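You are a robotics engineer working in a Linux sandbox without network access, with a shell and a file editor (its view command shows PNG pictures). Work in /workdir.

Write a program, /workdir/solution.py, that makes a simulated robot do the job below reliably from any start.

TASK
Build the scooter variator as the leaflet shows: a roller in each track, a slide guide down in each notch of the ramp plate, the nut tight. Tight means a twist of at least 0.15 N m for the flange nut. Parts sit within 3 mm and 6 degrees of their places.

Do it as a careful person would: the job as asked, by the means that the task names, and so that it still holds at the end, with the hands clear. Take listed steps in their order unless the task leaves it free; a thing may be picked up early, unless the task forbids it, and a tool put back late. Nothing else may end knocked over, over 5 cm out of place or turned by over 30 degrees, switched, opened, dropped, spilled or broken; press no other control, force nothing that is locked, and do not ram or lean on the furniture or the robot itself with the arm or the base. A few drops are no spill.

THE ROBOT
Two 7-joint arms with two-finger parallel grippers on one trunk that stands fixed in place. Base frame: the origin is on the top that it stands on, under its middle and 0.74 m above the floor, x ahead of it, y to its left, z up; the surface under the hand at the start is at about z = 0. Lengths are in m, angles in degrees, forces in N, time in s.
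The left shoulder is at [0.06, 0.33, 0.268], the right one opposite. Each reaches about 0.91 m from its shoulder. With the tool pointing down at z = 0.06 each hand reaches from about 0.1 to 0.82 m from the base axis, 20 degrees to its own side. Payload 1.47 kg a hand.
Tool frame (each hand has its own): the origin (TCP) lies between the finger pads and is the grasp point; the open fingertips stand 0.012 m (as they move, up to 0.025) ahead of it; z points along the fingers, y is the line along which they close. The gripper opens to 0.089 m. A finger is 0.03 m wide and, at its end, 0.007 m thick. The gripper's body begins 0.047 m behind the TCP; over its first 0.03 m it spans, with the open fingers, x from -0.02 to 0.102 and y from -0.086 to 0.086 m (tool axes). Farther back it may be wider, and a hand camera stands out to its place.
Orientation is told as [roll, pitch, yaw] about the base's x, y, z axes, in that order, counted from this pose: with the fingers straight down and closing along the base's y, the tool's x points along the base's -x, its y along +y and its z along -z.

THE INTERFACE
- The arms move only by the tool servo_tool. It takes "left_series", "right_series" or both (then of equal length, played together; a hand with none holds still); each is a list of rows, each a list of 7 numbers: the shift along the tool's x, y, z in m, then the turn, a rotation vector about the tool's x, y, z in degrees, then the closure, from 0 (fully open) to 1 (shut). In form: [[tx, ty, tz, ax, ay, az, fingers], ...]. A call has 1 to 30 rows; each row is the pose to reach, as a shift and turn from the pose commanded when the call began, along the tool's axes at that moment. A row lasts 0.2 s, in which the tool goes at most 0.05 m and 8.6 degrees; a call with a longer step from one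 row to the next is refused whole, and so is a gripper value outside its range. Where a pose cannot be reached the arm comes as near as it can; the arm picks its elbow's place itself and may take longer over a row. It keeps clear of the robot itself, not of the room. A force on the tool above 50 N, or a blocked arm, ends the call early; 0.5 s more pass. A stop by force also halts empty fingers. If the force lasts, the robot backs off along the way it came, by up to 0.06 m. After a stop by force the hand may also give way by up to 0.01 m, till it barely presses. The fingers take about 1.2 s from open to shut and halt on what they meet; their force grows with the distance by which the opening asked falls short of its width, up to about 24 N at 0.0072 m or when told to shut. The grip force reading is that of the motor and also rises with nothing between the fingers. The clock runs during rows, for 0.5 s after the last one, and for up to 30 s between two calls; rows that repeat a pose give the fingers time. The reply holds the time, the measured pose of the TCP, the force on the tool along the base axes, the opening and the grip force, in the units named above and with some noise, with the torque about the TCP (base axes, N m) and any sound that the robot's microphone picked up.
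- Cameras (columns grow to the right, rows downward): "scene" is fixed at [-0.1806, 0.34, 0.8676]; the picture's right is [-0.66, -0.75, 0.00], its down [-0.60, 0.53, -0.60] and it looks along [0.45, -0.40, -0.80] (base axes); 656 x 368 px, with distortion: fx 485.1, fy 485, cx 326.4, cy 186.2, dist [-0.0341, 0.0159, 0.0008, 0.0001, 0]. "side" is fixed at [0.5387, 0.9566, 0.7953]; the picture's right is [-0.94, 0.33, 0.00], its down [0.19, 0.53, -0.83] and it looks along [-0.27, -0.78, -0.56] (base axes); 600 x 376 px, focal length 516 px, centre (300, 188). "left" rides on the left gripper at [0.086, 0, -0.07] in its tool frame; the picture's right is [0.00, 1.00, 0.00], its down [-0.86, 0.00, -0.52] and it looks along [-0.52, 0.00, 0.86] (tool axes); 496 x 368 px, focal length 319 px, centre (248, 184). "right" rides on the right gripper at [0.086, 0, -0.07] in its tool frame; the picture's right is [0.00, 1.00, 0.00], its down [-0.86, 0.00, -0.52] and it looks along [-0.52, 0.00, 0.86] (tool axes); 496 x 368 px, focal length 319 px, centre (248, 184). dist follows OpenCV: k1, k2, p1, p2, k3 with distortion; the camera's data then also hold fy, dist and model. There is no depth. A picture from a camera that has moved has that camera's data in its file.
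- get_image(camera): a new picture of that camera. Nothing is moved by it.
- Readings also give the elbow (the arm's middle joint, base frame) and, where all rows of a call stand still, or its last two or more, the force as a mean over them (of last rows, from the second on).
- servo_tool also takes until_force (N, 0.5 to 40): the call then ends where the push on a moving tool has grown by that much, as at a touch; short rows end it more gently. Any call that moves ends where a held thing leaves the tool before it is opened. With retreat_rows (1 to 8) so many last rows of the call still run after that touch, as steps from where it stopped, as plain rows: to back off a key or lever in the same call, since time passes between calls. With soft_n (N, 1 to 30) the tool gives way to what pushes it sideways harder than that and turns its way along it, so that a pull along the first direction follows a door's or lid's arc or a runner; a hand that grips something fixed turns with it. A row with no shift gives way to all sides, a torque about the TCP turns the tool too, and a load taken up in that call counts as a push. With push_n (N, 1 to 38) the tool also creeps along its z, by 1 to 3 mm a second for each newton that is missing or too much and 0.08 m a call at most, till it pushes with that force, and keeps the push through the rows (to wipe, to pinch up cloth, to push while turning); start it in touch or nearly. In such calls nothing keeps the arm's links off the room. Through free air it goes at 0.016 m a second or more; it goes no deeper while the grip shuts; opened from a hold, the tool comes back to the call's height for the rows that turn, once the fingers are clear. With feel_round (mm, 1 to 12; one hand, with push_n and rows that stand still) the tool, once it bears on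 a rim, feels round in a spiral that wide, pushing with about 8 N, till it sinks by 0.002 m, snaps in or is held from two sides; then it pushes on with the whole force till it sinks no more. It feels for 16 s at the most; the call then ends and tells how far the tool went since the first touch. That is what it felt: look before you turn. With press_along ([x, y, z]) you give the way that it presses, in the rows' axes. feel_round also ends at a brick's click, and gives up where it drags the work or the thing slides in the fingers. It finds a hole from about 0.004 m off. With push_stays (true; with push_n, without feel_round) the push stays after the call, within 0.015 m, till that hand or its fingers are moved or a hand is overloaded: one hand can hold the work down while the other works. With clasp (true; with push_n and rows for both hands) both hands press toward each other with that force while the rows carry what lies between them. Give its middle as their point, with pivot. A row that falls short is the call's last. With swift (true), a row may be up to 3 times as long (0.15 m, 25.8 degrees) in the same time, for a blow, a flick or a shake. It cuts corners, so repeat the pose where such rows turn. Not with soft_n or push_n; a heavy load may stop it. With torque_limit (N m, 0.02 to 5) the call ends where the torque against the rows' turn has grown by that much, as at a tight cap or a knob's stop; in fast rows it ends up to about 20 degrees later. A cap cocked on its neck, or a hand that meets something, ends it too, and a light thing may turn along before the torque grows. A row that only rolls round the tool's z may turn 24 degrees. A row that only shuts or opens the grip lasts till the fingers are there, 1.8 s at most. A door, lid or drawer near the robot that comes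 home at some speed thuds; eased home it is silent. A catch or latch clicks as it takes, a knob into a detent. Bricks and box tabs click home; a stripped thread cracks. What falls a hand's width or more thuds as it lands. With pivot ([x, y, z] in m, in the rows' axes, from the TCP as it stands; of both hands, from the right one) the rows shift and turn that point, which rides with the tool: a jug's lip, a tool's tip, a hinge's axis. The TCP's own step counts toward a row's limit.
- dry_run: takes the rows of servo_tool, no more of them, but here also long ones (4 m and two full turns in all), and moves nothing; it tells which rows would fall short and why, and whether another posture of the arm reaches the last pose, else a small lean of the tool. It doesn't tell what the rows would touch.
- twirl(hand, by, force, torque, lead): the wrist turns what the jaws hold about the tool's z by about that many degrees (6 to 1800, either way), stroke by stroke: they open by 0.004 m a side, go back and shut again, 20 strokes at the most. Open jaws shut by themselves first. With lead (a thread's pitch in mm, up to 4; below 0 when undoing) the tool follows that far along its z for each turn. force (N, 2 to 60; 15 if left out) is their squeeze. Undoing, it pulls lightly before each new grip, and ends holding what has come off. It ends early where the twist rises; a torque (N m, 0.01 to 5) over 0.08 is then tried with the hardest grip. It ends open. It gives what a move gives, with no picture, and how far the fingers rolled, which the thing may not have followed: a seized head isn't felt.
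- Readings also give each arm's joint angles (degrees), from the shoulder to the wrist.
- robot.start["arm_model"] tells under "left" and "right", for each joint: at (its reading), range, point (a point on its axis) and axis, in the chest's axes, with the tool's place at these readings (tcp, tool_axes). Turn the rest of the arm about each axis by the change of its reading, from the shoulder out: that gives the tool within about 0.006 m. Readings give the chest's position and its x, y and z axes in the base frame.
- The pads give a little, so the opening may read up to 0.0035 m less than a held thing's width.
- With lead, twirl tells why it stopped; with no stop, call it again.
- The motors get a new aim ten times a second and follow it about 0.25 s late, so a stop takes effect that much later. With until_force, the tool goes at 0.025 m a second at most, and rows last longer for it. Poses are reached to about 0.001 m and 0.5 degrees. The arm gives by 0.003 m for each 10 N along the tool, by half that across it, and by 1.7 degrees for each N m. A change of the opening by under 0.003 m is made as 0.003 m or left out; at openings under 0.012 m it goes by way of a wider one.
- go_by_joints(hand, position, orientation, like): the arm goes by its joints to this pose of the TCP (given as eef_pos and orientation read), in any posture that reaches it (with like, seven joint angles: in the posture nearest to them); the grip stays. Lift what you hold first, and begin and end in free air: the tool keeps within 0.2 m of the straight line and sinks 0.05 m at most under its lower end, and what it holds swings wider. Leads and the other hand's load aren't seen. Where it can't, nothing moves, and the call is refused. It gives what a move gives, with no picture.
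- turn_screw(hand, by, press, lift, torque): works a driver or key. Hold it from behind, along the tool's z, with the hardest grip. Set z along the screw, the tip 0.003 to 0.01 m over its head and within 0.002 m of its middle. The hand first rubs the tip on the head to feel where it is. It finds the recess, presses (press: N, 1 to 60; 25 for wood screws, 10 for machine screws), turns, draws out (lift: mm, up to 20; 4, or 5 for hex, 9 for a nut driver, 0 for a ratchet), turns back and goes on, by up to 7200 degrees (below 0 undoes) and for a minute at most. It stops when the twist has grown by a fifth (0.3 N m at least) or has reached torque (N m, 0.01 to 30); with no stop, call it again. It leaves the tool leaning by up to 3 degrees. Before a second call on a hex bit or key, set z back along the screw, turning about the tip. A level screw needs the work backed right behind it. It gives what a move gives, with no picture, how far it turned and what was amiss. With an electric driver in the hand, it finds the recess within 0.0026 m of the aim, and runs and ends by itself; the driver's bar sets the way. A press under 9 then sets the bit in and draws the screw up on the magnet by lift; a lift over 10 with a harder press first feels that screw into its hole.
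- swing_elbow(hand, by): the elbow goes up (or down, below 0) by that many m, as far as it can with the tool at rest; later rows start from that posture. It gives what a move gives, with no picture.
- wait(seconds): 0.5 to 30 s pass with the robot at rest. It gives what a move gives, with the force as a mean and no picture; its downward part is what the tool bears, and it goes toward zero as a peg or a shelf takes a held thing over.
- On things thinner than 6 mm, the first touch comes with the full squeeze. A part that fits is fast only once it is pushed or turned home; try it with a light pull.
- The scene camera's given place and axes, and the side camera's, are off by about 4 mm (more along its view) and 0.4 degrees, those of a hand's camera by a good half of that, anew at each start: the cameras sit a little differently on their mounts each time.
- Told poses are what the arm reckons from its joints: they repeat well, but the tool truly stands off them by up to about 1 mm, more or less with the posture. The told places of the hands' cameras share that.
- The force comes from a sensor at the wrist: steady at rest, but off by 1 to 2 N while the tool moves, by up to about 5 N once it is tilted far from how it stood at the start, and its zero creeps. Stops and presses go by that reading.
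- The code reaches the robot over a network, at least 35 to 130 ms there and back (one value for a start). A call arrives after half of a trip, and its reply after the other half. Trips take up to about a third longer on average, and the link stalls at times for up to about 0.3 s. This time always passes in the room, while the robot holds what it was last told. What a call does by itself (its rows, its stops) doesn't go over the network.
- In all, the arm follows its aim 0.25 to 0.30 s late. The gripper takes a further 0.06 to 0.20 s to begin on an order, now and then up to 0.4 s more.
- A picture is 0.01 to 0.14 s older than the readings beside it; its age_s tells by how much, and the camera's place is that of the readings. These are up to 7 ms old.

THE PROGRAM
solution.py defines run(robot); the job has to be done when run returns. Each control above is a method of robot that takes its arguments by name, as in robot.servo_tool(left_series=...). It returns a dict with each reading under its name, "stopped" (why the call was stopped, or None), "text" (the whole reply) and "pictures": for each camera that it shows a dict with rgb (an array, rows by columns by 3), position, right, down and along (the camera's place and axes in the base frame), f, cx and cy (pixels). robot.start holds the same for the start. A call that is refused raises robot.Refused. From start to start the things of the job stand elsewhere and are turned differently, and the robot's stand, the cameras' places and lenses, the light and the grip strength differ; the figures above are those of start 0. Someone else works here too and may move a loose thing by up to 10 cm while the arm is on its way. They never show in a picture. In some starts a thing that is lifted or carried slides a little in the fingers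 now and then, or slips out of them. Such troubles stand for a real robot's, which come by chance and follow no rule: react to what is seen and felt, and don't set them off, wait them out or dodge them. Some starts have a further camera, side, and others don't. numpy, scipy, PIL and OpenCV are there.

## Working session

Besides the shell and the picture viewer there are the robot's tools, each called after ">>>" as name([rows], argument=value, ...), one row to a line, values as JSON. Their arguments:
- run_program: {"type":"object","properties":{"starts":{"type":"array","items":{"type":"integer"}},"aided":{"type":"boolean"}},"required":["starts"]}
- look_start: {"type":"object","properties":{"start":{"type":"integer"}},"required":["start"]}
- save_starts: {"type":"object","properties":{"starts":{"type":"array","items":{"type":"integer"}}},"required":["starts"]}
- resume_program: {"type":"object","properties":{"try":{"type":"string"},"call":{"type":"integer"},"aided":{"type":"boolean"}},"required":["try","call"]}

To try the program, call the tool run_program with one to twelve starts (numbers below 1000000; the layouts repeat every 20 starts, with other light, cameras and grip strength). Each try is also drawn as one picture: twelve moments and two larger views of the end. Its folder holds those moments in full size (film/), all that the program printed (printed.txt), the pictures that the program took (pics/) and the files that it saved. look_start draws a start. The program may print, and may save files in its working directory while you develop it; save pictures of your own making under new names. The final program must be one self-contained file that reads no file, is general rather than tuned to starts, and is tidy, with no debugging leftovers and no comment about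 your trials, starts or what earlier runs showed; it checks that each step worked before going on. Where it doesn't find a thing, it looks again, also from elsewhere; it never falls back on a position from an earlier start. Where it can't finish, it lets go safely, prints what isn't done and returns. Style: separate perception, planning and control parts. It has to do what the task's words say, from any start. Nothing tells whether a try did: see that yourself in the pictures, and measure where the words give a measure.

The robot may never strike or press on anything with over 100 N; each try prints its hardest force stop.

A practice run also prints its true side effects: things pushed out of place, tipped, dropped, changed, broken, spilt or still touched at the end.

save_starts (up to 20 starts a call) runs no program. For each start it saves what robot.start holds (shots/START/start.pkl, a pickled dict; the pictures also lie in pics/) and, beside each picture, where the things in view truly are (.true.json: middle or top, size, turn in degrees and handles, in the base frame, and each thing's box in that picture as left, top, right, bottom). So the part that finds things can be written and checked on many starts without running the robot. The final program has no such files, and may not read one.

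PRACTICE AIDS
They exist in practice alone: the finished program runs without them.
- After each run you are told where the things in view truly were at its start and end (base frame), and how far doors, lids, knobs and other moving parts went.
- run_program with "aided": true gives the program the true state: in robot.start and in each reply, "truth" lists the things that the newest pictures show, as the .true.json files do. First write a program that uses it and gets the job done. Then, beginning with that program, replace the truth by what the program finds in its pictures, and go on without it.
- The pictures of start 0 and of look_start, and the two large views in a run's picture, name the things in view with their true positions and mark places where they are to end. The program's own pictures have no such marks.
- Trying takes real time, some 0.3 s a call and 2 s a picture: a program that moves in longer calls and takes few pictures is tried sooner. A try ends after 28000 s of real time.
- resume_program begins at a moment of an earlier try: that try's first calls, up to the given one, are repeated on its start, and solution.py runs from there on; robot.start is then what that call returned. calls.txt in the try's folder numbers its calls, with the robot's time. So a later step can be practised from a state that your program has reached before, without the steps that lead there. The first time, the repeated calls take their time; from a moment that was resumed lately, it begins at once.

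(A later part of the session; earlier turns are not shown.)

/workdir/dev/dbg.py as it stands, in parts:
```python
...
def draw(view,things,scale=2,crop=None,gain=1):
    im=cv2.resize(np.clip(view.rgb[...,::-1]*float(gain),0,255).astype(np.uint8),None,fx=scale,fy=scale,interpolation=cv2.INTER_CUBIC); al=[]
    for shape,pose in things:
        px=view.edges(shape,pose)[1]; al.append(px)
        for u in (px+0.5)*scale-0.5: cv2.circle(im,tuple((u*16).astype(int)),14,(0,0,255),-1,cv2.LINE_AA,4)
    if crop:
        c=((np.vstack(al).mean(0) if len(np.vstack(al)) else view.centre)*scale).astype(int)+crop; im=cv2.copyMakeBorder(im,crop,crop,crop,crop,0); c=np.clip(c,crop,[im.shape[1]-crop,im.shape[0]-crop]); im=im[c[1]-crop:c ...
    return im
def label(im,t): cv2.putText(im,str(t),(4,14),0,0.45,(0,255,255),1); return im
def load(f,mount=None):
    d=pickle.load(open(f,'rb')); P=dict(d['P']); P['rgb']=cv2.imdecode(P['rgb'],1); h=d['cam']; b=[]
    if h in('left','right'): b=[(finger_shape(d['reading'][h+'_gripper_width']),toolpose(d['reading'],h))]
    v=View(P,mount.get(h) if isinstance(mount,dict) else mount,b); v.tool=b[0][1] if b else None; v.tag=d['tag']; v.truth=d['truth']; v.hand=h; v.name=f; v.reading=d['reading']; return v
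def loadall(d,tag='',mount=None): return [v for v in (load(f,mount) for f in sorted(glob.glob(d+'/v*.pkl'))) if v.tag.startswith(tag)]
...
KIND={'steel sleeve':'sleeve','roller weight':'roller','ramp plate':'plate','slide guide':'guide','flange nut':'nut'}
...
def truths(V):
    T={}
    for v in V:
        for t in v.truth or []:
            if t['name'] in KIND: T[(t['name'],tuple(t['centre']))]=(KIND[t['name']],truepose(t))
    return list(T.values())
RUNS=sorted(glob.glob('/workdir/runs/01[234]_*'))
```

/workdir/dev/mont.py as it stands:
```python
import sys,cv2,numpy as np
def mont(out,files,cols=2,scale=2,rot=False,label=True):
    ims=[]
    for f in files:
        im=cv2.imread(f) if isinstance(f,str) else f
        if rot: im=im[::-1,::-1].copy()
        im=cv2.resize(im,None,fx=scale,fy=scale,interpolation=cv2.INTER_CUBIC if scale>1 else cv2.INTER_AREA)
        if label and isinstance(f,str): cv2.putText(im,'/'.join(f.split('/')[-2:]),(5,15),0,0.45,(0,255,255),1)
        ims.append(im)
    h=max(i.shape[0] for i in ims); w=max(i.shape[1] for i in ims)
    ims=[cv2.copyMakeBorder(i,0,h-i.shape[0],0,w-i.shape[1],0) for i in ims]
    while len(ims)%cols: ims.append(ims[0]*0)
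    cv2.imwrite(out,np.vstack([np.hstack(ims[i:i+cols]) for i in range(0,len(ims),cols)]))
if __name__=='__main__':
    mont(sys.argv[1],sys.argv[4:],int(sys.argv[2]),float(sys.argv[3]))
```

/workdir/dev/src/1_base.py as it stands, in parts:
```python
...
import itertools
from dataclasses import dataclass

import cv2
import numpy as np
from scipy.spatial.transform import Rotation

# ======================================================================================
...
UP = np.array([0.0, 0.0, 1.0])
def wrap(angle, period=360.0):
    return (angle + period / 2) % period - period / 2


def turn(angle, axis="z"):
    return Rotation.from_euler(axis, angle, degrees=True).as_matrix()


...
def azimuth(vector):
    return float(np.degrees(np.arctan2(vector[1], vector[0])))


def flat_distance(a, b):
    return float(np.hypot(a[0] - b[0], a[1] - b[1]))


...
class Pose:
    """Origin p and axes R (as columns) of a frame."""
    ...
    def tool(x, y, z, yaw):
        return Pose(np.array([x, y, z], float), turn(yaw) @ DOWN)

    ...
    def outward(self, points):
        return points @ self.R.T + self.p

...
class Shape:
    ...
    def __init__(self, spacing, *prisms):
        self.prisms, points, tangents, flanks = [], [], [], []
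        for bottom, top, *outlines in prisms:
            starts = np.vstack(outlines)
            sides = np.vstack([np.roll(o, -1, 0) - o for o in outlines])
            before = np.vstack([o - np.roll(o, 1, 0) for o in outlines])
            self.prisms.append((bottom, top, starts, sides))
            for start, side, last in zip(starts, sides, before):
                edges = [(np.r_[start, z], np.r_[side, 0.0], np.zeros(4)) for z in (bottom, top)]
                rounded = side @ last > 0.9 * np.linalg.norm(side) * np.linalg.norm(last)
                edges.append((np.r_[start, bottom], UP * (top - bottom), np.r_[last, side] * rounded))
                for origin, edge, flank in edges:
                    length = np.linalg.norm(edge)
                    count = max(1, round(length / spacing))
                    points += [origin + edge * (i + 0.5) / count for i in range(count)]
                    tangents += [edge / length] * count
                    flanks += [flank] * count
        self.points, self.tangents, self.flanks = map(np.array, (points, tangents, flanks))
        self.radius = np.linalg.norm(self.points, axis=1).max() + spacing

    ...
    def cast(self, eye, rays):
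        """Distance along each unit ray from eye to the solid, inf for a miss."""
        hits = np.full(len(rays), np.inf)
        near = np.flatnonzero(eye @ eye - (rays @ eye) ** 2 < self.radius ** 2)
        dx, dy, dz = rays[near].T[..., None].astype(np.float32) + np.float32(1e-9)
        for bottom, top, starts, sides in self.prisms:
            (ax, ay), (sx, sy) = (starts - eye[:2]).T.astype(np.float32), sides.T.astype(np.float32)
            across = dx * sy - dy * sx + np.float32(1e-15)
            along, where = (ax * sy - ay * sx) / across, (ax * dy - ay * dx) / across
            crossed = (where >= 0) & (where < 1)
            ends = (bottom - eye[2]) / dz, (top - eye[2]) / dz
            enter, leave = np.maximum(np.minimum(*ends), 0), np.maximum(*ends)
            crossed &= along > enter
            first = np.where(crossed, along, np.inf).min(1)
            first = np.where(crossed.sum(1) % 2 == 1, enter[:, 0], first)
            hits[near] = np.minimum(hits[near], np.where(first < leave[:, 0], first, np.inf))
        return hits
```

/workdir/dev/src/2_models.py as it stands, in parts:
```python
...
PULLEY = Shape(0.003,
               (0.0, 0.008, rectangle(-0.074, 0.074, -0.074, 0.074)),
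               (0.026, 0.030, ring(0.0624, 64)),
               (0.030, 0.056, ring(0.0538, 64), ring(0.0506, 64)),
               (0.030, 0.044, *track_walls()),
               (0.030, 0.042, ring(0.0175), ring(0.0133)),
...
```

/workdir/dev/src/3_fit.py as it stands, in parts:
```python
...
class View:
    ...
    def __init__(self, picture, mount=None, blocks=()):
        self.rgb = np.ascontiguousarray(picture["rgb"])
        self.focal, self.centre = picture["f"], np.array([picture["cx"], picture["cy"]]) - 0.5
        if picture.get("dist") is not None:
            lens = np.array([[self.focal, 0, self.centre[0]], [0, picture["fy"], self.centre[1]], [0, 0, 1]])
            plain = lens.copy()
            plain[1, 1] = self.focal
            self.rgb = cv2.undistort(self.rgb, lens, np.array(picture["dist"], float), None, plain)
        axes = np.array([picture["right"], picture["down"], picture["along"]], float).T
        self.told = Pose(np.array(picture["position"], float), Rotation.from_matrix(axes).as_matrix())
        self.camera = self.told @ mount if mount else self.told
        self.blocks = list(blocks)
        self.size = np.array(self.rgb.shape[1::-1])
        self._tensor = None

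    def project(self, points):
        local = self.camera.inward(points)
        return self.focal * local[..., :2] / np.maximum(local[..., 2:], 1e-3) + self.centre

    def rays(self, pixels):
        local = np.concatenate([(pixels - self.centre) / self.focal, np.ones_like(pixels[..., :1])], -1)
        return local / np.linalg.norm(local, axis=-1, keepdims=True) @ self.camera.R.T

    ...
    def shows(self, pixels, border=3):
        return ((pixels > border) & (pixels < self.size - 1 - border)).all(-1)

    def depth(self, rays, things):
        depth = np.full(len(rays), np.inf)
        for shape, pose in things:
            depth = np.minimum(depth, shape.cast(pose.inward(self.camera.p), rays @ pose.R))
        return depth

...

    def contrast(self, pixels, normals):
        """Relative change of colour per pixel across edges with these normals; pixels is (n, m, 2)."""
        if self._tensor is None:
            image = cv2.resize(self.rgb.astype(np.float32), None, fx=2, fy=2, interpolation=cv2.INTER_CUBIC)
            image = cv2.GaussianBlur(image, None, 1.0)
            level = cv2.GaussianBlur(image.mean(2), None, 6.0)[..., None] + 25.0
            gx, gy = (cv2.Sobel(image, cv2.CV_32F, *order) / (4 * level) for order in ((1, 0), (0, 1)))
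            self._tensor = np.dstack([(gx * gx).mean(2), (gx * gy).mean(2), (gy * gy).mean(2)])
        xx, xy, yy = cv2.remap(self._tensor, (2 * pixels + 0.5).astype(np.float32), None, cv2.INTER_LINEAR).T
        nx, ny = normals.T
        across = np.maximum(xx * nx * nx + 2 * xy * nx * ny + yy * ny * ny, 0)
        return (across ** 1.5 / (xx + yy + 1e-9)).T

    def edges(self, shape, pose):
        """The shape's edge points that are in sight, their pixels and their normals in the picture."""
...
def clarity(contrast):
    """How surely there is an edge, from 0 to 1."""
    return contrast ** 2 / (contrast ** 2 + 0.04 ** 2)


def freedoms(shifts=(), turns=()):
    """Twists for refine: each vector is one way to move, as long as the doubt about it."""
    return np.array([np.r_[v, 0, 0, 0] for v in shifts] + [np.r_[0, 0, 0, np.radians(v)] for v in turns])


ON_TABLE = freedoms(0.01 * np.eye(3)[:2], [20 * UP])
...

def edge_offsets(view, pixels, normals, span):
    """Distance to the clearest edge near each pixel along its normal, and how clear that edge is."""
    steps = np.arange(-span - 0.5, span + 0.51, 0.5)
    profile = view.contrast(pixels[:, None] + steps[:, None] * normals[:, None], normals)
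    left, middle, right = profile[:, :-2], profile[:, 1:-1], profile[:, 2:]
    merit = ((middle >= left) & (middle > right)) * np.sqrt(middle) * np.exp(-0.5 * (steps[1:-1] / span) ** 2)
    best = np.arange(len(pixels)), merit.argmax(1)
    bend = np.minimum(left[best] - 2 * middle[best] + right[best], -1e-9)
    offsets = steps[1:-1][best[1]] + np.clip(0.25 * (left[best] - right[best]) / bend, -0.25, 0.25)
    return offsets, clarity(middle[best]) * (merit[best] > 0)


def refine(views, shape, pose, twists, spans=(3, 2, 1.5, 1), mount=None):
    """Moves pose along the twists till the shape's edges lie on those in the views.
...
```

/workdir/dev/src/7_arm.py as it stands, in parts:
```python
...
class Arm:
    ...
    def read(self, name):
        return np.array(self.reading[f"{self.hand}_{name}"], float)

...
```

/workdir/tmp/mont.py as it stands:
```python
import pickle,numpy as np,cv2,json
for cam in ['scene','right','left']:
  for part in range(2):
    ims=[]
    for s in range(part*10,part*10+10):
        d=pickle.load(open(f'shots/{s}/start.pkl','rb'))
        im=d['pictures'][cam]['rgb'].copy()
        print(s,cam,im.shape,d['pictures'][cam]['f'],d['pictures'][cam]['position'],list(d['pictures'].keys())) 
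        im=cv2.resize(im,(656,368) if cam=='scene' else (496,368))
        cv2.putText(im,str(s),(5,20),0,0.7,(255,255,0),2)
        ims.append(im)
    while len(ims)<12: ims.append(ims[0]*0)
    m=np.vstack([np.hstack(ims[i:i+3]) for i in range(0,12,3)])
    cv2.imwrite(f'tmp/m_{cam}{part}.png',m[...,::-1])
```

View /workdir/tmp/a.png

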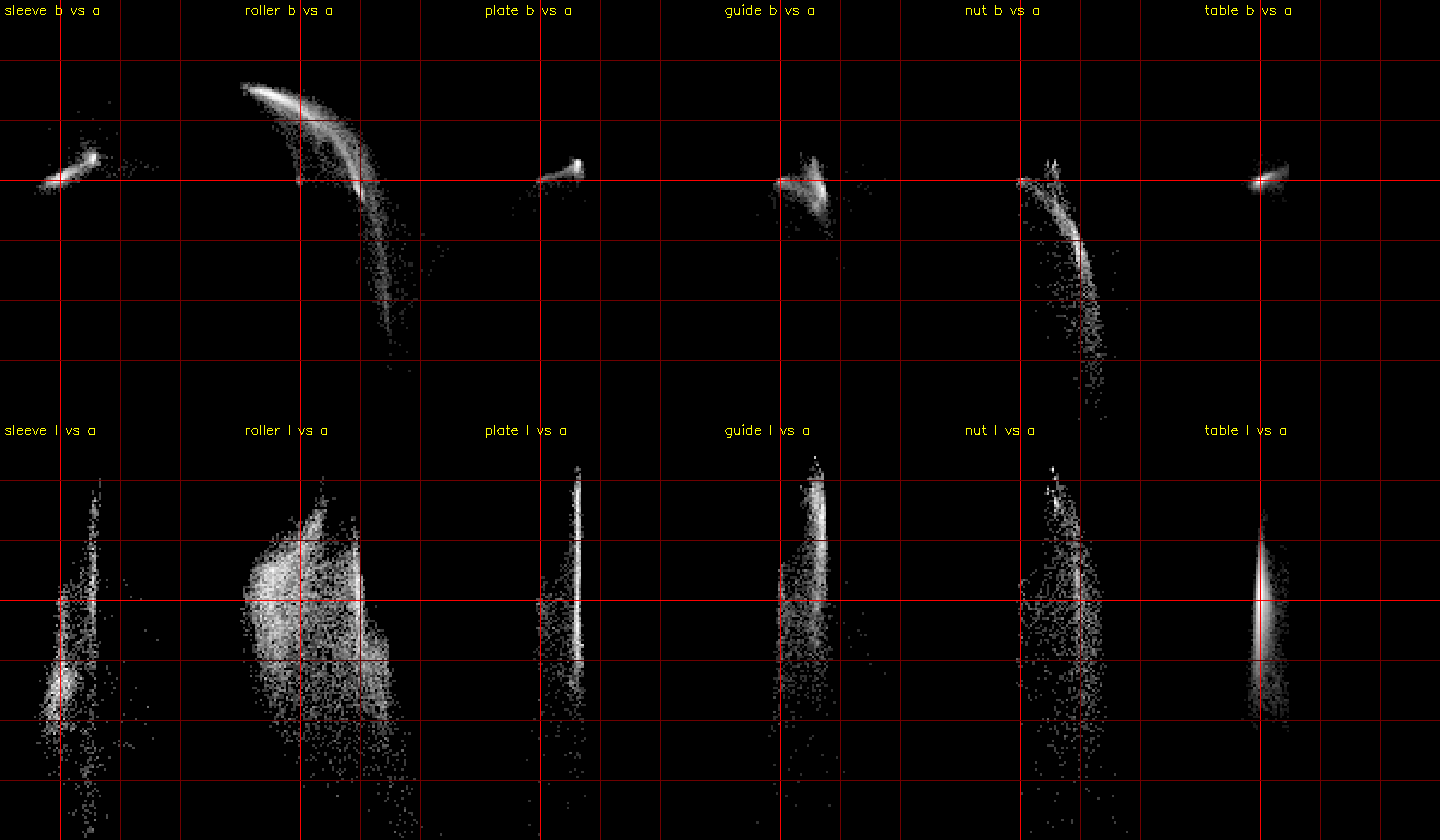

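```bash
cd /workdir && python3 - <<'E'
s=open('dev/src/1_base.py').read()
s=s.replace("from dataclasses import dataclass\n","from dataclasses import dataclass\nfrom functools import cached_property\n")
s=s.replace("import numpy as np\nfrom scipy","import numpy as np\nfrom scipy import ndimage\nfrom scipy")
open('dev/src/1_base.py','w').write(s)
s=open('dev/src/3_fit.py').read()
s=s.replace("        self._tensor = None\n","")
old=s[s.index("    def contrast(self"):s.index("        xx, xy, yy =")]
new='''    @cached_property
    def colours(self):
        """Masks of the colours that tell the things apart, judged against the green of the table."""
        red, light, blue = cv2.split(np.log(cv2.GaussianBlur(self.rgb.astype(np.float32), None, 0.7) + 4))
        red, blue = red - light, blue - light
        greenness = -np.maximum(red, blue) * (light > 3.5)
        table = greenness >= 0.5 * np.percentile(greenness, 98)
        red, blue = red - np.median(red[table]), blue - np.median(blue[table])
        green = np.hypot(red, blue) < 0.13
        plain = np.where(green, light, np.median(light[table]))
        light = light - ndimage.zoom(ndimage.median_filter(plain[4::8, 4::8], 11), 8, order=1)[:self.size[1], :self.size[0]]
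        grey = (abs(red - 0.29) < 0.11) & (abs(blue - 0.13) < 0.1)
        return {"table": green & (light > -0.4), "grey": grey, "dark": grey | green & (light < -0.4) | (light < -0.9),
                "blue": blue > 0.4, "brass": blue < -0.3, "red": (red > 0.55) & (blue > 0),
                "cream": (abs(red - 0.32) < 0.14) & (abs(blue + 0.05) < 0.25) & (light > 0.3)}

    @cached_property
    def gradients(self):
        """Products of the relative colour gradients, at twice the picture's size."""
        image = cv2.resize(self.rgb.astype(np.float32), None, fx=2, fy=2, interpolation=cv2.INTER_CUBIC)
        image = cv2.GaussianBlur(image, None, 1.0)
        level = cv2.GaussianBlur(image.mean(2), None, 6.0)[..., None] + 25.0
        gx, gy = (cv2.Sobel(image, cv2.CV_32F, *order) / (4 * level) for order in ((1, 0), (0, 1)))
        return np.dstack([(gx * gx).mean(2), (gx * gy).mean(2), (gy * gy).mean(2)])

    def contrast(self, pixels, normals):
        """Relative change of colour per pixel across edges with these normals; pixels is (n, m, 2)."""
'''
s=s.replace(old,new).replace("cv2.remap(self._tensor,","cv2.remap(self.gradients,")
open('dev/src/3_fit.py','w').write(s)
E
python3 - <<'E'
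import os; os.chdir('/workdir')
exec(open('dev/dbg.py').read())
xs=np.arange(0.85,-0.1,-0.003); ys=np.arange(0.8,-0.8,-0.003)
G=np.stack([*np.meshgrid(xs,ys,indexing='ij'),np.zeros((len(xs),len(ys)))],-1)
ims=[]
for d in [RUNS[i] for i in (1,9,11,12,13,14)]:
    V=[v for v in loadall(d,'survey') if v.hand!='scene']
    acc=np.zeros(G.shape); n=np.zeros(G.shape[:2]); tb=n.copy()
    for v in V:
        px=v.project(G); ok=v.shows(px); m=px.astype(np.float32)
        ok[ok]=np.isinf(v.depth(v.rays(px[ok]),v.blocks))
        acc+=cv2.remap(v.rgb,m,None,1)*ok[...,None]; n+=ok; tb+=cv2.remap(v.colours['table'].astype(np.float32),m,None,1)*ok
    ims.append(label((acc/np.maximum(n,1)[...,None])[...,::-1].astype(np.uint8).copy(),d[-11:]))
    ims.append(np.dstack([tb>0.5,tb/np.maximum(n,1),(n>0)*0.5]).__mul__(255).astype(np.uint8))
mont('tmp/a.png',ims,4,0.8)
E
```

```text
(no output)
```

View /workdir/tmp/a.png

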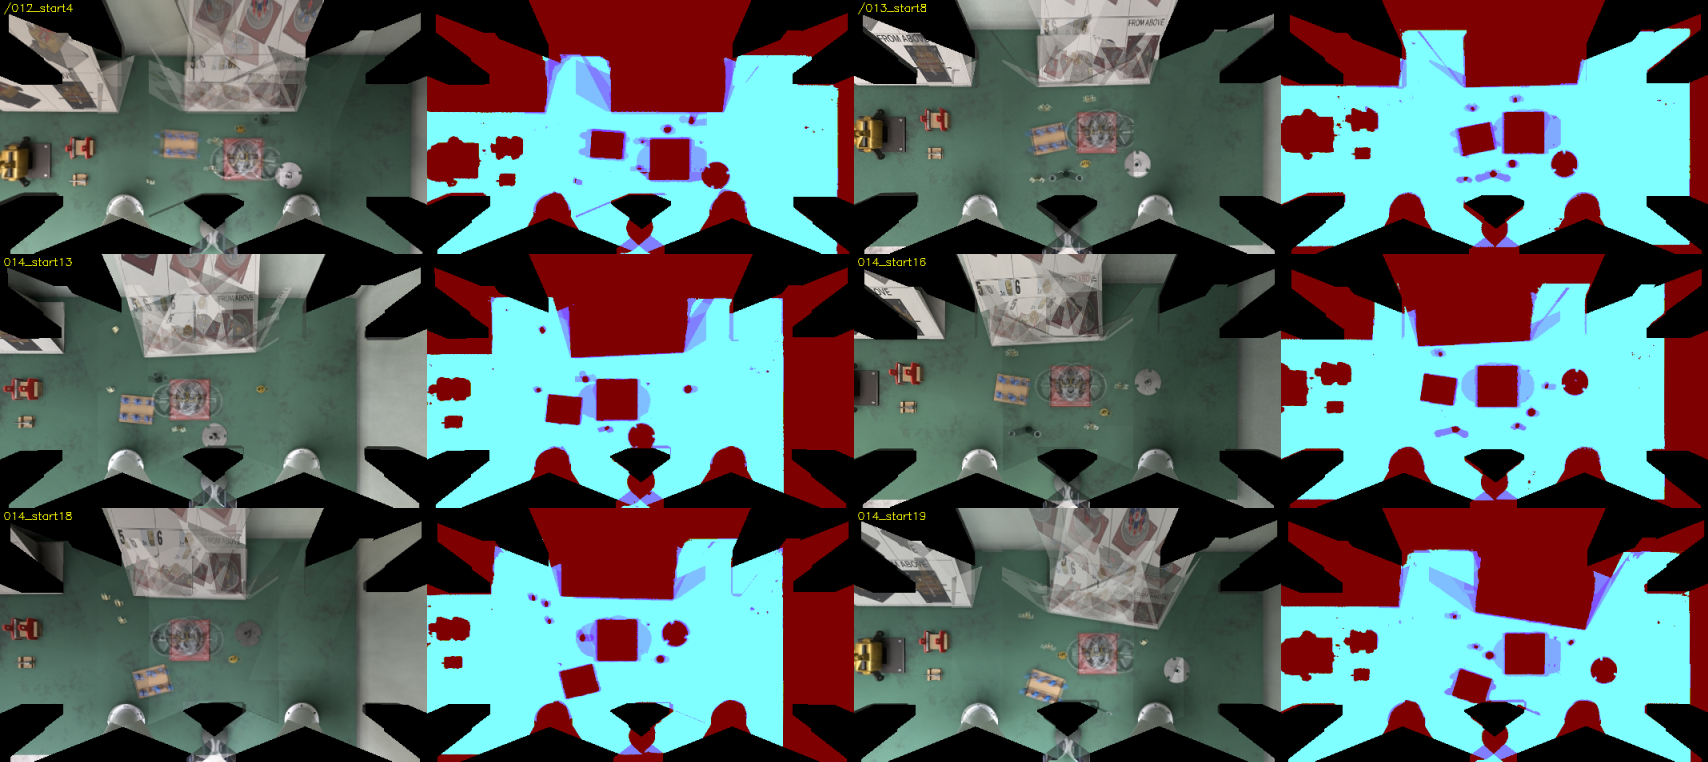

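```bash
cd /workdir && python3 - <<'E'
s=open('dev/src/1_base.py').read()
s=s.replace("self.prisms.append((bottom, top, starts, sides))","self.prisms.append((bottom, top, starts, sides, outlines))")
s=s.replace("for bottom, top, starts, sides in self.prisms:","for bottom, top, starts, sides, _ in self.prisms:")
open('dev/src/1_base.py','w').write(s)
s=open('dev/src/3_fit.py').read()
s=s.replace('''    @cached_property
    def colours''','''    def cover(self, things):
        """Mask of the pixels that the things cover."""
        mask = np.zeros(self.size[::-1], np.uint8)
        for shape, pose in things:
            for bottom, top, _, _, outlines in shape.prisms:
                low, high = ([(16 * self.project(pose.outward(np.c_[o, np.full(len(o), z)]))).astype(np.int32)
                              for o in outlines] for z in (bottom, top))
                walls = [np.stack([a, np.roll(a, 1, 0), np.roll(b, 1, 0), b], 1) for a, b in zip(low, high)]
                for polygons in [low, high] + [[wall] for wall in np.vstack(walls)]:
                    cv2.fillPoly(mask, polygons, 1, shift=4)
        return mask > 0

    @cached_property
    def colours''')
s=s.replace('''"red": (red > 0.55) & (blue > 0),''','''"red": (red > 0.55) & (blue > 0.05),
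                "wood": (abs(red - 0.53) < 0.12) & (abs(blue + 0.15) < 0.17),''')
open('dev/src/3_fit.py','w').write(s)
E
cat >> dev/src/2_models.py <<'E'


@dataclass(eq=False)
class Kind:
    name: str
    shape: Shape
    colour: str
    patch: tuple   # radius and height of the patch of that colour, seen from above
    rests: list    # (axes, height of the middle) for each way to lie; the first is the way it is built in
    period: float  # the least turn about the vertical that brings it back to the same look


SAME, ON_SIDE = np.eye(3), turn(90, "x")
SLEEVE = Kind("sleeve", SLEEVE, "dark", (0.012, 0.041), [(SAME, 0.021), (ON_SIDE, 0.012)], 0)
ROLLER = Kind("roller", ROLLER, "blue", (0.007, 0.02), [(ON_SIDE, 0.010), (SAME, 0.0075)], 180)
PLATE = Kind("ramp plate", PLATE, "grey", (0.046, 0.003), [(SAME, 0.007)], 120)
GUIDE = Kind("slide guide", GUIDE, "cream", (0.007, 0.015), [(SAME, 0.0085)], 360)
NUT = Kind("flange nut", NUT, "brass", (0.012, 0.006), [(SAME, 0.006)], 60)
E
cat > dev/src/4_find.py <<'E'


class Overhead:
    """What a set of views shows, as maps from above."""

    def __init__(self, views, x_range, y_range, step=0.002):
        self.views, self.step = views, step
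        self.xs, self.ys = np.arange(*x_range, step), np.arange(*y_range, step)
        self.unhidden = [~view.cover(view.blocks) for view in views]

    def share(self, colour, z):
        """For each cell at height z, the share of the views that show this colour there."""
        cells = np.stack(np.meshgrid(self.xs, self.ys, [z], indexing="ij"), -1)[:, :, 0]
        total = 1e-6
        for view, unhidden in zip(self.views, self.unhidden):
            layers = np.dstack([view.colours[colour] & unhidden, unhidden]).astype(np.float32)
            total = total + cv2.remap(layers, view.project(cells).astype(np.float32), None, cv2.INTER_LINEAR) * [1, 1.001]
        return np.where(total[..., 1] > 0.5, total[..., 0] / total[..., 1], 0).astype(np.float32)

    def points(self, cells):
        return np.c_[self.xs[cells[:, 0]], self.ys[cells[:, 1]]]

    def patches(self, colour, radius, z):
        """(score, middle) of round patches of the colour that stand alone, the best first."""
        size = int(2 * radius / self.step)
        reach = np.hypot(*np.mgrid[-size:size + 1, -size:size + 1]) * self.step / radius
        inside, around = reach <= 1, (reach > 1.4) & (reach <= 2)
        response = cv2.filter2D(self.share(colour, z), -1, inside / inside.sum() - around / around.sum())
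        found = []
        while response.max() > 0.15 and len(found) < 20:
            i, j = np.unravel_index(response.argmax(), response.shape)
            found.append((float(response[i, j]), np.array([self.xs[i], self.ys[j], z])))
            response[max(i - size, 0):i + size + 1, max(j - size, 0):j + size + 1] = 0
        return found
E
sed -i "s/^SH=.*/KD={'sleeve':SLEEVE,'roller':ROLLER,'plate':PLATE,'guide':GUIDE,'nut':NUT}; SH={k:v.shape for k,v in KD.items()}/" dev/dbg.py
cat > tmp/t.py <<'E'
exec(open('dev/dbg.py').read())
for d in RUNS:
    t0=time.time(); A=loadall(d,'survey'); V=[v for v in A if v.hand!='scene']; T=truths(A)
    O=Overhead(V,(0.03,0.65),(-0.55,0.5))
    acc=cv2.blur(np.minimum(3*O.share('red',0.008),1),(74,74)); C=O.points(np.array([np.unravel_index(acc.argmax(),acc.shape)]))[0]
    best=max((refine(V,PULLEY,Pose.level(*C,0,y),ON_TABLE,(5,3,2,1))[:2] for y in (0,)),key=lambda r:r[1])
    for v in V: v.blocks.append((PULLEY,best[0]))
    O=Overhead(V,(0.03,0.65),(-0.55,0.5)); out=f'{d[-7:]} P{best[0].p[:2]} {wrap(best[0].yaw):.1f} s{best[1]:.2f}'
    for k,K in KD.items():
        F=O.patches(K.colour,*K.patch); tr=[p.p for kk,p in T if kk==k]
        ts=[max([s for s,p in F if flat_distance(p,t)<0.012]+[0]) for t in tr]
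        fs=[(s,p) for s,p in F if all(flat_distance(p,t)>0.012 for t in tr)][:1]
        out+=f' |{k[:2]} {min(ts):.2f} '+''.join(f'F{s:.2f}({p[0]:.2f},{p[1]:.2f})' for s,p in fs)
    print(out,f'{time.time()-t0:.1f}')
E
python3 tmp/t.py
```

```text
_start1 P[ 0.3539 -0.0593] -0.7 s0.43 |sl 0.75 F0.89(0.03,-0.08) |ro 0.53  |pl 0.95 F0.67(0.08,-0.33) |gu 0.59 F0.62(0.06,0.27) |nu 0.94  1.0
_start4 P[ 0.257  -0.1111] 0.0 s0.43 |sl 0.49 F0.90(0.03,-0.08) |ro 0.51  |pl 0.91 F0.65(0.08,0.33) |gu 0.62 F0.61(0.12,-0.32) |nu 0.86  0.9
start10 P[ 0.3535 -0.1106] -0.3 s0.39 |sl 0.63 F0.71(0.03,-0.08) |ro 0.64  |pl 0.92 F0.68(0.08,-0.33) |gu 0.50 F0.65(0.27,0.47) |nu 0.40  1.0
start11 P[ 0.355  -0.0132] -0.0 s0.32 |sl 0.45 F0.96(0.03,0.07) |ro 0.45  |pl 0.90 F0.69(0.58,0.50) |gu 0.46 F0.66(0.10,0.29) |nu 0.57  1.0
_start2 P[ 0.3043 -0.1102] 0.1 s0.44 |sl 0.73 F0.80(0.03,-0.08) |ro 0.48  |pl 0.93 F0.67(0.08,-0.33) |gu 0.61 F0.69(0.62,-0.35) |nu 0.76  0.9
_start3 P[ 0.3543 -0.0093] 0.1 s0.57 |sl 0.77 F0.91(0.03,-0.07) |ro 0.64 F0.23(0.19,0.17) |pl 0.94 F0.76(0.57,0.50) |gu 0.70 F0.63(0.12,0.32) |nu 0.64  0.9
_start5 P[ 0.3534 -0.0085] -0.1 s0.57 |sl 0.67 F0.84(0.03,-0.08) |ro 0.62  |pl 0.95 F0.78(0.58,0.50) |gu 0.69 F0.64(0.03,0.39) |nu 0.69  0.9
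_start6 P[0.3526 0.0385] -0.1 s0.53 |sl 0.79 F0.76(0.03,-0.07) |ro 0.59  |pl 0.93 F0.68(0.07,0.33) |gu 0.63 F0.58(0.12,-0.34) |nu 0.92  0.9
_start7 P[ 0.351  -0.0127] -0.3 s0.49 |sl 0.69 F0.92(0.03,-0.08) |ro 0.55  |pl 0.94 F0.77(0.58,0.50) |gu 0.69 F0.61(0.06,-0.38) |nu 0.64  0.9
_start8 P[ 0.3519 -0.1073] 0.0 s0.52 |sl 0.72 F0.89(0.03,-0.08) |ro 0.53  |pl 0.95 F0.68(0.07,-0.33) |gu 0.61 F0.69(0.63,-0.33) |nu 0.76  1.0
_start9 P[ 0.3547 -0.11  ] 0.2 s0.57 |sl 0.76 F0.77(0.65,0.32) |ro 0.70  |pl 0.94 F0.67(0.07,0.33) |gu 0.70 F0.82(0.62,-0.36) |nu 0.88  0.9
start13 P[0.3037 0.0902] -0.1 s0.48 |sl 0.70 F0.69(0.65,-0.32) |ro 0.72  |pl 0.95 F0.66(0.07,0.33) |gu 0.71 F0.68(0.41,-0.55) |nu 0.86  0.9
start16 P[ 0.3542 -0.0088] -0.0 s0.53 |sl 0.60 F0.83(0.03,-0.08) |ro 0.61  |pl 0.94 F0.78(0.58,0.50) |gu 0.66 F0.60(0.12,-0.35) |nu 0.59  0.9
start18 P[0.3552 0.0892] 0.1 s0.45 |sl 0.76 F0.81(0.03,0.07) |ro 0.67  |pl 0.94 F0.68(0.08,-0.33) |gu 0.64 F0.69(0.41,-0.55) |nu 0.88  0.9
start19 P[ 0.3055 -0.1132] -0.1 s0.47 |sl 0.00 F0.78(0.03,0.07) |ro 0.52  |pl 0.95 F0.66(0.08,-0.33) |gu 0.71 F0.60(0.64,-0.39) |nu 0.85  0.9
```

```bash
cd /workdir && cat >> dev/src/4_find.py <<'E'


def likeness(views, kind, pose):
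    """How well the kind's colour fills its outline at this pose, and no more than that."""
    inside, around = [[0.0]], [[0.0]]
    for view in views:
        covered, colour = view.cover([(kind.shape, pose)]), view.colours[kind.colour]
        near, wider = (cv2.dilate(covered.astype(np.uint8), np.ones((n, n))) > 0 for n in (3, 9))
        inside.append(colour[covered & view.unhidden])
        around.append(colour[wider & ~near & view.unhidden])
    return float(np.concatenate(inside).mean() - np.concatenate(around).mean())


@dataclass
class Part:
    kind: Kind
    pose: Pose
    score: float


def locate(views, kind, point, floor=0.0, rests=None):
    """The pose of a loose part near the point that matches the views best."""
    options = []
    for axes, height in rests or kind.rests[:1]:
        period = kind.period if axes is kind.rests[0][0] else 360
        for yaw in np.arange(0, period or 1, 20):
            start = Pose(np.r_[point[:2], floor + height], turn(yaw) @ axes)
            options.append(refine(views, kind.shape, start, ON_TABLE, (5, 3, 2))[:2])
    best = [refine(views, kind.shape, pose, ON_TABLE)[:2] for pose, _ in sorted(options, key=lambda o: -o[1])[:4]]
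    parts = [Part(kind, pose, np.sqrt(score * max(likeness(views, kind, pose), 0))) for pose, score in best]
    return max(parts, key=lambda part: part.score)
E
python3 - <<'E'
s=open('/workdir/dev/src/4_find.py').read()
s=s.replace("        self.unhidden = [~view.cover(view.blocks) for view in views]\n","")
s=s.replace("""        for view, unhidden in zip(self.views, self.unhidden):
            layers = np.dstack([view.colours[colour] & unhidden, unhidden])""","""        for view in self.views:
            layers = np.dstack([view.colours[colour] & view.unhidden, view.unhidden])""")
open('/workdir/dev/src/4_find.py','w').write(s)
s=open('/workdir/dev/src/3_fit.py').read()
s=s.replace('''    @cached_property
    def colours''','''    @cached_property
    def unhidden(self):
        return ~self.cover(self.blocks)

    @cached_property
    def colours''')
open('/workdir/dev/src/3_fit.py','w').write(s)
E
cat > tmp/cal.py <<'E'
exec(open('dev/dbg.py').read())
CAL={}
for d in RUNS:
    A=loadall(d,'calib'); CAL[d]={}; out=d[-7:]
    for h in('left','right'):
        V=[v for v in A if v.hand==h]; C=V[0].tool.p
        p,s,m=refine(V,PULLEY,Pose.level(*C[:2],0,0),ON_TABLE,(12,8,5,3))
        p,s,m=refine(V,PULLEY,p,ON_TABLE,(6,4,3,2,1.5,1,1),Pose.level(0,0,0))
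        CAL[d][h]=(p.p,p.R,m.p,m.R); out+=f' {h[0]} {p.p[:2]*1e3} {wrap(p.yaw):5.2f} s{s:.2f} m{(m.p*1e3).round(1)}'
    print(out)
pickle.dump(CAL,open('tmp/cal.pkl','wb'))
E
python3 tmp/cal.py
cat >> dev/dbg.py <<'E'
def cal(d):
    c=pickle.load(open('/workdir/tmp/cal.pkl','rb'))[d]; return {h:Pose(*c[h][:2]) for h in c},{h:Pose(*c[h][2:]) for h in c}
E
cat > tmp/t.py <<'E'
exec(open('dev/dbg.py').read())
R={k:[] for k in KD}; ims=[]
for d in RUNS:
    P,M=cal(d)
    for v in loadall(d,'hover',M):
        k=KIND[v.tag[6:]]; K=KD[k]; v.blocks.append((PULLEY,P[v.hand]))
        tr=min([p for kk,p in truths([v]) if kk==k]+[Pose.level(9,9,9)],key=lambda p:flat_distance(p.p,v.tool.p))
        if flat_distance(tr.p,v.tool.p)>0.01: print('moved',v.name[-25:],k); continue
        t0=time.time(); c=v.tool.p; r=0.025+2*K.patch[0]
        F=[f for f in Overhead([v],(c[0]-r,c[0]+r),(c[1]-r,c[1]+r),0.001).patches(K.colour,*K.patch) if flat_distance(f[1],c)<0.02]
        if not F: print('none',v.name[-25:],k); ims.append(label(draw(v,[(K.shape,tr)],2,90),k+' none')); continue
        part=locate([v],K,F[0][1]); e=v.tool.R.T@(part.pose.p-tr.p)*1e3
        dy=wrap(azimuth(part.pose.R[:,0])-azimuth(tr.R[:,0]),K.period) if K.period else 0
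        R[k].append([F[0][0],flat_distance(F[0][1],tr.p)*1e3,part.score,e[0],e[1],dy,time.time()-t0])
        if np.hypot(*e[:2])>2 or abs(dy)>4 or part.score<0.4: ims.append(label(draw(v,[(K.shape,part.pose)],2,90),f'{part.score:.2f} {e[0]:.1f} {e[1]:.1f} {dy:.0f}'))
for k in R: print(k,len(R[k])); print(np.percentile(R[k],[0,50,100],axis=0).round(2))
mont('tmp/a.png',ims[:40],8,1)
E
python3 tmp/t.py
```

```text
_start1 l [355.5177 -60.0363]  0.43 s0.60 m[ 1.7 -0.  -2.9] r [355.3748 -59.901 ]  0.02 s0.52 m[-1.8  2.3  3.5]
_start4 l [ 255.4906 -109.6915] -0.19 s0.56 m[ 3.3  1.1 -2. ] r [ 255.5485 -109.5582] -0.04 s0.56 m[2.3 1.8 0. ]
start10 l [ 354.9188 -110.7789]  0.30 s0.58 m[2.  1.3 1. ] r [ 355.0795 -110.6573]  0.18 s0.29 m[-2.7  2.7 -0.3]
start11 l [354.8474 -10.2672]  0.56 s0.61 m[ 1.2 -0.3  5.3] r [355.2442  -9.5514] -0.22 s0.56 m[-1.6  3.  -1.3]
_start2 l [ 306.1689 -109.8828]  0.68 s0.40 m[0.5 1.2 4.5] r [ 305.4745 -110.2091]  0.08 s0.57 m[-0.9  3.4 -3.8]
_start3 l [355.89    -9.4457]  0.35 s0.56 m[1.8 1.6 2.3] r [354.2058  -9.0607]  0.12 s0.58 m[ 0.3  1.9 -0.7]
_start5 l [355.1101  -9.2775] -0.05 s0.54 m[ 0.2  3.4 -0.5] r [355.4139  -9.62  ]  0.32 s0.60 m[-1.8  3.6  2. ]
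_start6 l [352.8245  38.3477] -0.19 s0.34 m[0.5 1.  1.7] r [354.7255  39.7095]  0.06 s0.59 m[ 0.2 -0.1  0.3]
_start7 l [353.933 -10.505] -0.40 s0.41 m[0.2 2.  5.3] r [351.5966 -12.4515] -0.23 s0.29 m[0.6 2.  0.3]
_start8 l [ 351.3516 -107.0531]  0.22 s0.33 m[ 1.3  3.5 -1.8] r [ 352.7343 -107.7117]  0.22 s0.32 m[-0.2  1.2  0.9]
_start9 l [ 355.2193 -109.7916]  0.52 s0.59 m[1.7 3.  1.6] r [ 354.866 -110.167]  0.34 s0.61 m[-0.8  1.4 -3.2]
start13 l [304.1346  85.8424]  0.09 s0.28 m[0.7 1.3 0.7] r [305.2932  83.2781] -0.08 s0.23 m[-0.5  2.5 -4.7]
start16 l [355.1719  -9.8723] -0.16 s0.59 m[2.6 4.3 1. ] r [355.1465  -9.758 ]  0.09 s0.59 m[-1.8  1.7  0.5]
start18 l [354.5045  90.1721] -0.20 s0.60 m[-0.8 -1.   1.1] r [355.0076  90.5534] -0.19 s0.59 m[-0.4  4.4 -0.5]
start19 l [ 305.4222 -109.9366] -0.15 s0.59 m[ 2.7 -0.1  2. ] r [ 304.871  -110.0201]  0.08 s0.59 m[ 0.7  4.6 -3.2]
moved runs/013_start10/v014.pkl plate
moved runs/013_start11/v024.pkl guide
moved runs/014_start19/v014.pkl plate
sleeve 15
[[ 0.65  0.2   0.32 -1.1  -2.93  0.    0.09]
 [ 0.82  1.    0.69  0.82 -0.27  0.    0.09]
 [ 0.86  8.96  0.79  5.47  1.58  0.    0.1 ]]
roller 29
[[  0.74   1.64   0.39  -5.34  -3.13 -21.82   0.12]
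 [  0.8    2.78   0.73  -4.21  -0.07  -1.65   0.13]
 [  0.86   4.49   0.85  -0.1    1.6    3.75   0.14]]
plate 13
[[  0.72   2.69   0.27  -0.6   -2.87 -15.83   0.14]
 [  0.8    3.07   0.8   -0.13   0.2    0.35   0.15]
 [  0.83   6.34   0.87   6.16   1.75  56.31   0.16]]
guide 44
[[   0.15    0.45    0.27   -1.06   -2.53 -173.23    0.16]
 [   0.77    1.89    0.62    0.33    0.03   -0.06    0.18]
 [   0.81    5.95    0.84    5.62    1.59  179.94    0.23]]
nut 14
[[  0.61   0.32   0.35  -1.01  -2.64 -18.51   0.12]
 [  0.94   1.86   0.81   0.59   0.21   0.26   0.13]
 [  0.97   6.8    0.86   6.61   4.07  19.83   0.15]]
```

View /workdir/tmp/a.png

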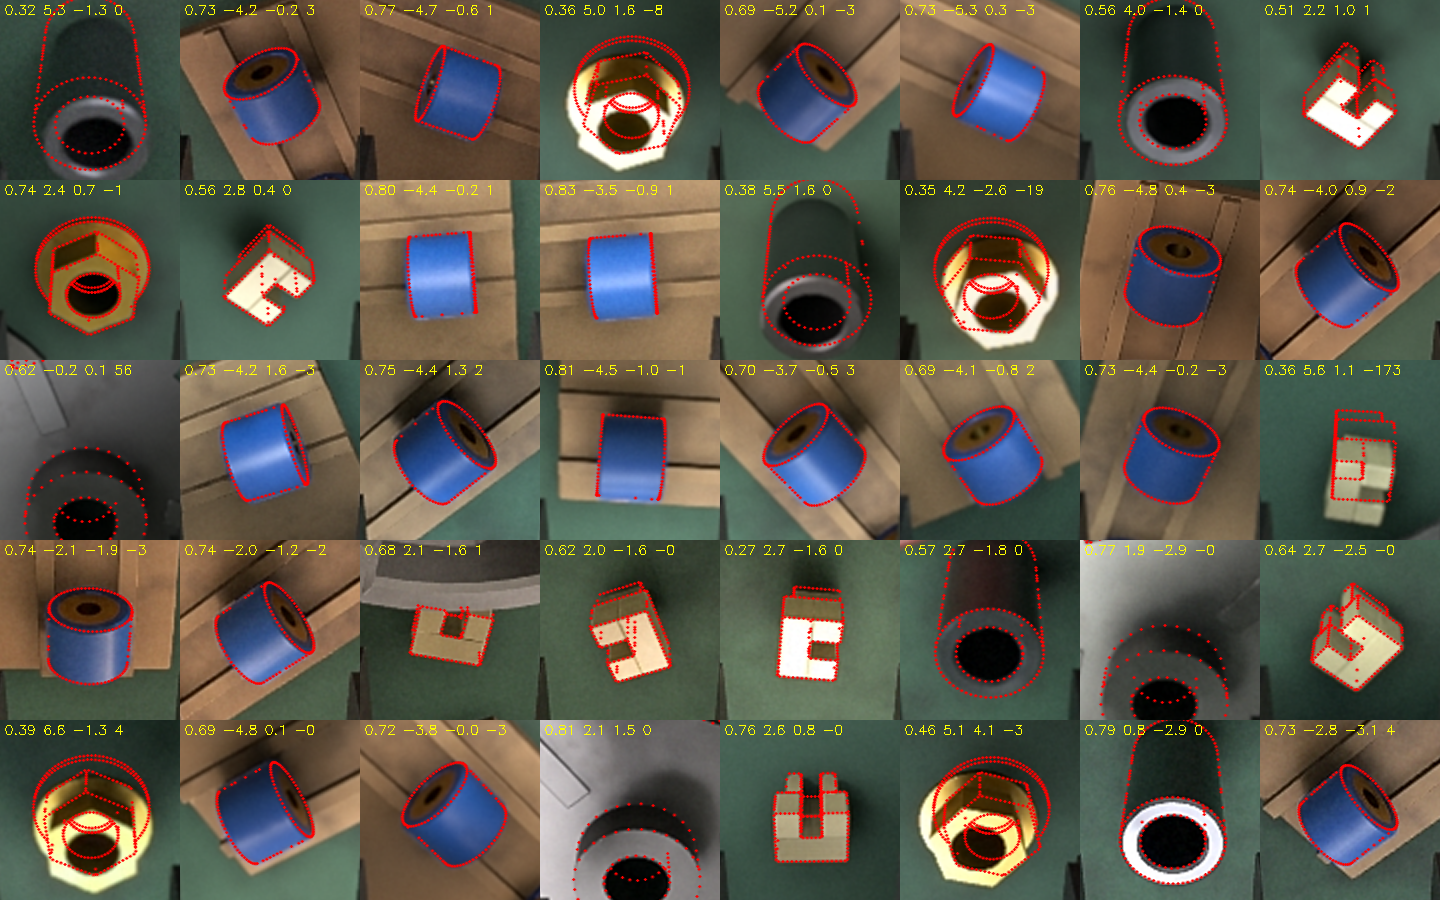

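```bash
cd /workdir && python3 - <<'E'
s=open('dev/src/3_fit.py').read()
s=s.replace('''"cream": (abs(red - 0.32) < 0.14) & (abs(blue + 0.05) < 0.25) & (light > 0.3)}''','''"cream": (abs(red - 0.31) < 0.12) & (blue > -0.3) & ((blue < 0.03) | (blue < 0.22) & (light > 0.6))}''')
s=s.replace('''def edge_offsets(''','''def sweep(views, shape, pose, reach, axes=np.eye(3)[:2]):
    """Tries all shifts of pose along two axes, up to reach.  Returns the best pose and its score."""
    pixel = min(np.linalg.norm(pose.p - view.camera.p) / view.focal for view in views)
    steps = np.linspace(-reach, reach, 2 * int(np.ceil(reach / (1.2 * pixel))) + 1)
    shifts = np.array(list(itertools.product(steps, steps))) @ axes
    total, count = np.zeros(len(shifts)), 12
    for view in views:
        points, pixels, normals = (a[::1 + len(a) // 150] for a in view.edges(shape, pose))
        if len(points):
            slopes = (view.project(points[:, None] + 0.001 * axes) - pixels[:, None]) / 0.001
            total += clarity(view.contrast(pixels[:, None] + shifts @ axes.T @ slopes, normals)).sum(0)
            count += len(points)
    return Pose(pose.p + shifts[total.argmax()], pose.R), total.max() / count


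def edge_offsets(''')
open('dev/src/3_fit.py','w').write(s)
s=open('dev/src/4_find.py').read()
s=s[:s.index('def locate(')]+'''def locate(views, kind, point, floor=0.0, reach=0.008, rests=None):
    """The pose of a loose part near the point that matches the views best."""
    options = []
    for axes, height in rests or kind.rests[:1]:
        period = kind.period if axes is kind.rests[0][0] else 360
        for yaw in np.arange(0, period or 1, min(15, 0.2 / kind.shape.radius)):
            options.append(sweep(views, kind.shape, Pose(np.r_[point[:2], floor + height], turn(yaw) @ axes), reach))
    best = [refine(views, kind.shape, pose, ON_TABLE)[:2] for pose, _ in sorted(options, key=lambda o: -o[1])[:5]]
    parts = [Part(kind, pose, score * np.sqrt(max(likeness(views, kind, pose), 0))) for pose, score in best]
    return max(parts, key=lambda part: part.score)


def calibrate(views, pulley):
    """From views all round the pulley: its pose, the fit's score and the camera's true seat on the hand."""
    anywhere = freedoms(0.01 * np.eye(3), [UP])
    seen = [refine([view], PULLEY, sweep([view], PULLEY, pulley, 0.016)[0], anywhere, (4, 3, 2, 1.5))[0].p
            for view in views]
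    pulley = Pose(np.mean(seen, 0) * [1, 1, 0], pulley.R)
    mount = Pose(np.median([(pulley.p - p) @ view.told.R for p, view in zip(seen, views)], 0), np.eye(3))
    for view in views:
        view.camera = view.told @ mount
    return refine(views, PULLEY, pulley, ON_TABLE, (4, 3, 2, 1.5, 1, 1), mount)
'''
open('dev/src/4_find.py','w').write(s)
s=open('tmp/cal.py').read()
s=s.replace("""        p,s,m=refine(V,PULLEY,Pose.level(*C[:2],0,0),ON_TABLE,(12,8,5,3))
        p,s,m=refine(V,PULLEY,p,ON_TABLE,(6,4,3,2,1.5,1,1),Pose.level(0,0,0))
""","        p,s,m=calibrate(V,Pose.level(*C[:2],0,0))\n")
open('tmp/cal.py','w').write(s)
s=open('tmp/t.py').read()
a=s.index("        F=[f for"); b=s.index("        part=locate")
s=s[:a]+"        F=[(0,tr.p+rng.uniform(-0.005,0.005,3))]\n"+s[b:]
s=s.replace("F[0][1]);","F[0][1],0.006*(k=='roller'));").replace("ims=[]","ims=[]; rng=np.random.default_rng(0)").replace("F[0][0],flat_distance(F[0][1],tr.p)*1e3,","").replace("mont('tmp/a.png',ims[:40],8,1)","mont('tmp/a.png',ims[:40],8,1); print(len(ims))")
open('tmp/t.py','w').write(s)
E
python3 tmp/cal.py; python3 tmp/t.py
```

```text
_start1 l [355.5185 -60.0396]  0.44 s0.59 m[ 1.8 -0.1 -2.9] r [355.3734 -59.8962]  0.04 s0.52 m[-1.9  2.3  3.5]
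_start4 l [ 255.4883 -109.6885] -0.23 s0.56 m[ 3.4  1.1 -2. ] r [ 255.5451 -109.5544] -0.08 s0.56 m[2.3 1.8 0. ]
start10 l [ 354.9221 -110.7816]  0.27 s0.59 m[2.1 1.2 1. ] r [ 354.8641 -110.8437]  0.03 s0.57 m[-1.   5.2 -3.4]
start11 l [354.8412 -10.2546]  0.11 s0.60 m[ 1.4 -0.2  5.3] r [355.2389  -9.5464] -0.17 s0.56 m[-1.7  3.  -1.3]
_start2 l [ 305.5509 -110.0141]  0.31 s0.60 m[-3.   2.6  5.9] r [ 305.4782 -110.2097]  0.09 s0.57 m[-0.9  3.4 -3.8]
_start3 l [355.8973  -9.4533]  0.37 s0.56 m[1.8 1.6 2.3] r [354.2082  -9.0613]  0.11 s0.58 m[ 0.4  1.9 -0.7]
_start5 l [355.1082  -9.2784] -0.04 s0.54 m[ 0.2  3.4 -0.5] r [355.4252  -9.6108]  0.15 s0.59 m[-1.8  3.9  2. ]
_start6 l [355.0123  40.0765] -0.30 s0.61 m[1.6 2.6 3. ] r [354.7219  39.7076]  0.02 s0.59 m[ 0.2 -0.1  0.3]
_start7 l [354.4576 -10.1579] -0.34 s0.58 m[0.8 2.5 7. ] r [354.2622 -10.2808] -0.27 s0.55 m[2.2 4.2 1.9]
_start8 l [ 354.4627 -109.675 ]  0.87 s0.62 m[3.9 4.3 1. ] r [ 354.8849 -109.7022]  0.43 s0.60 m[-0.8  3.1  2.4]
_start9 l [ 355.2153 -109.7893]  0.50 s0.59 m[1.8 3.  1.6] r [ 354.867  -110.1672]  0.34 s0.61 m[-0.8  1.4 -3.2]
start13 l [304.5086  90.181 ] -0.34 s0.60 m[0.5 2.4 1.7] r [304.7027  90.1068] -0.53 s0.60 m[-0.4  2.5 -6.5]
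start16 l [355.181   -9.8871] -0.18 s0.60 m[2.8 4.3 1. ] r [355.1475  -9.7575]  0.13 s0.59 m[-1.9  1.7  0.5]
start18 l [354.5086  90.1759] -0.20 s0.61 m[-0.8 -1.1  1.1] r [355.0067  90.5524] -0.20 s0.59 m[-0.4  4.4 -0.5]
start19 l [ 305.4282 -109.9381] -0.19 s0.59 m[ 2.8 -0.1  2. ] r [ 304.8706 -110.0169]  0.06 s0.59 m[ 0.8  4.6 -3.2]
moved runs/013_start10/v014.pkl plate
moved runs/013_start11/v024.pkl guide
moved runs/014_start19/v014.pkl plate
sleeve 15
[[ 0.34 -0.41 -0.64  0.    0.08]
 [ 0.54  0.24 -0.01  0.    0.09]
 [ 0.65  1.45  0.74  0.    0.1 ]]
roller 29
[[  0.39  -1.7   -1.   -86.29   0.13]
 [  0.47  -0.22   0.05  -0.38   0.14]
 [  0.74   1.2    1.21   2.     0.15]]
plate 13
[[ 0.63 -0.74 -1.01 -0.53  0.23]
 [ 0.7  -0.22  0.17 -0.03  0.25]
 [ 0.79  0.34  0.62  0.67  0.28]]
guide 44
[[ 0.49 -1.06 -0.75 -1.34  0.17]
 [ 0.64  0.06  0.11  0.    0.19]
 [ 0.82  0.93  1.6   1.35  0.25]]
nut 14
[[ 0.38 -1.   -1.08 -1.39  0.13]
 [ 0.69 -0.07  0.11  0.18  0.14]
 [ 0.76  0.65  0.97  1.89  0.17]]
10
```

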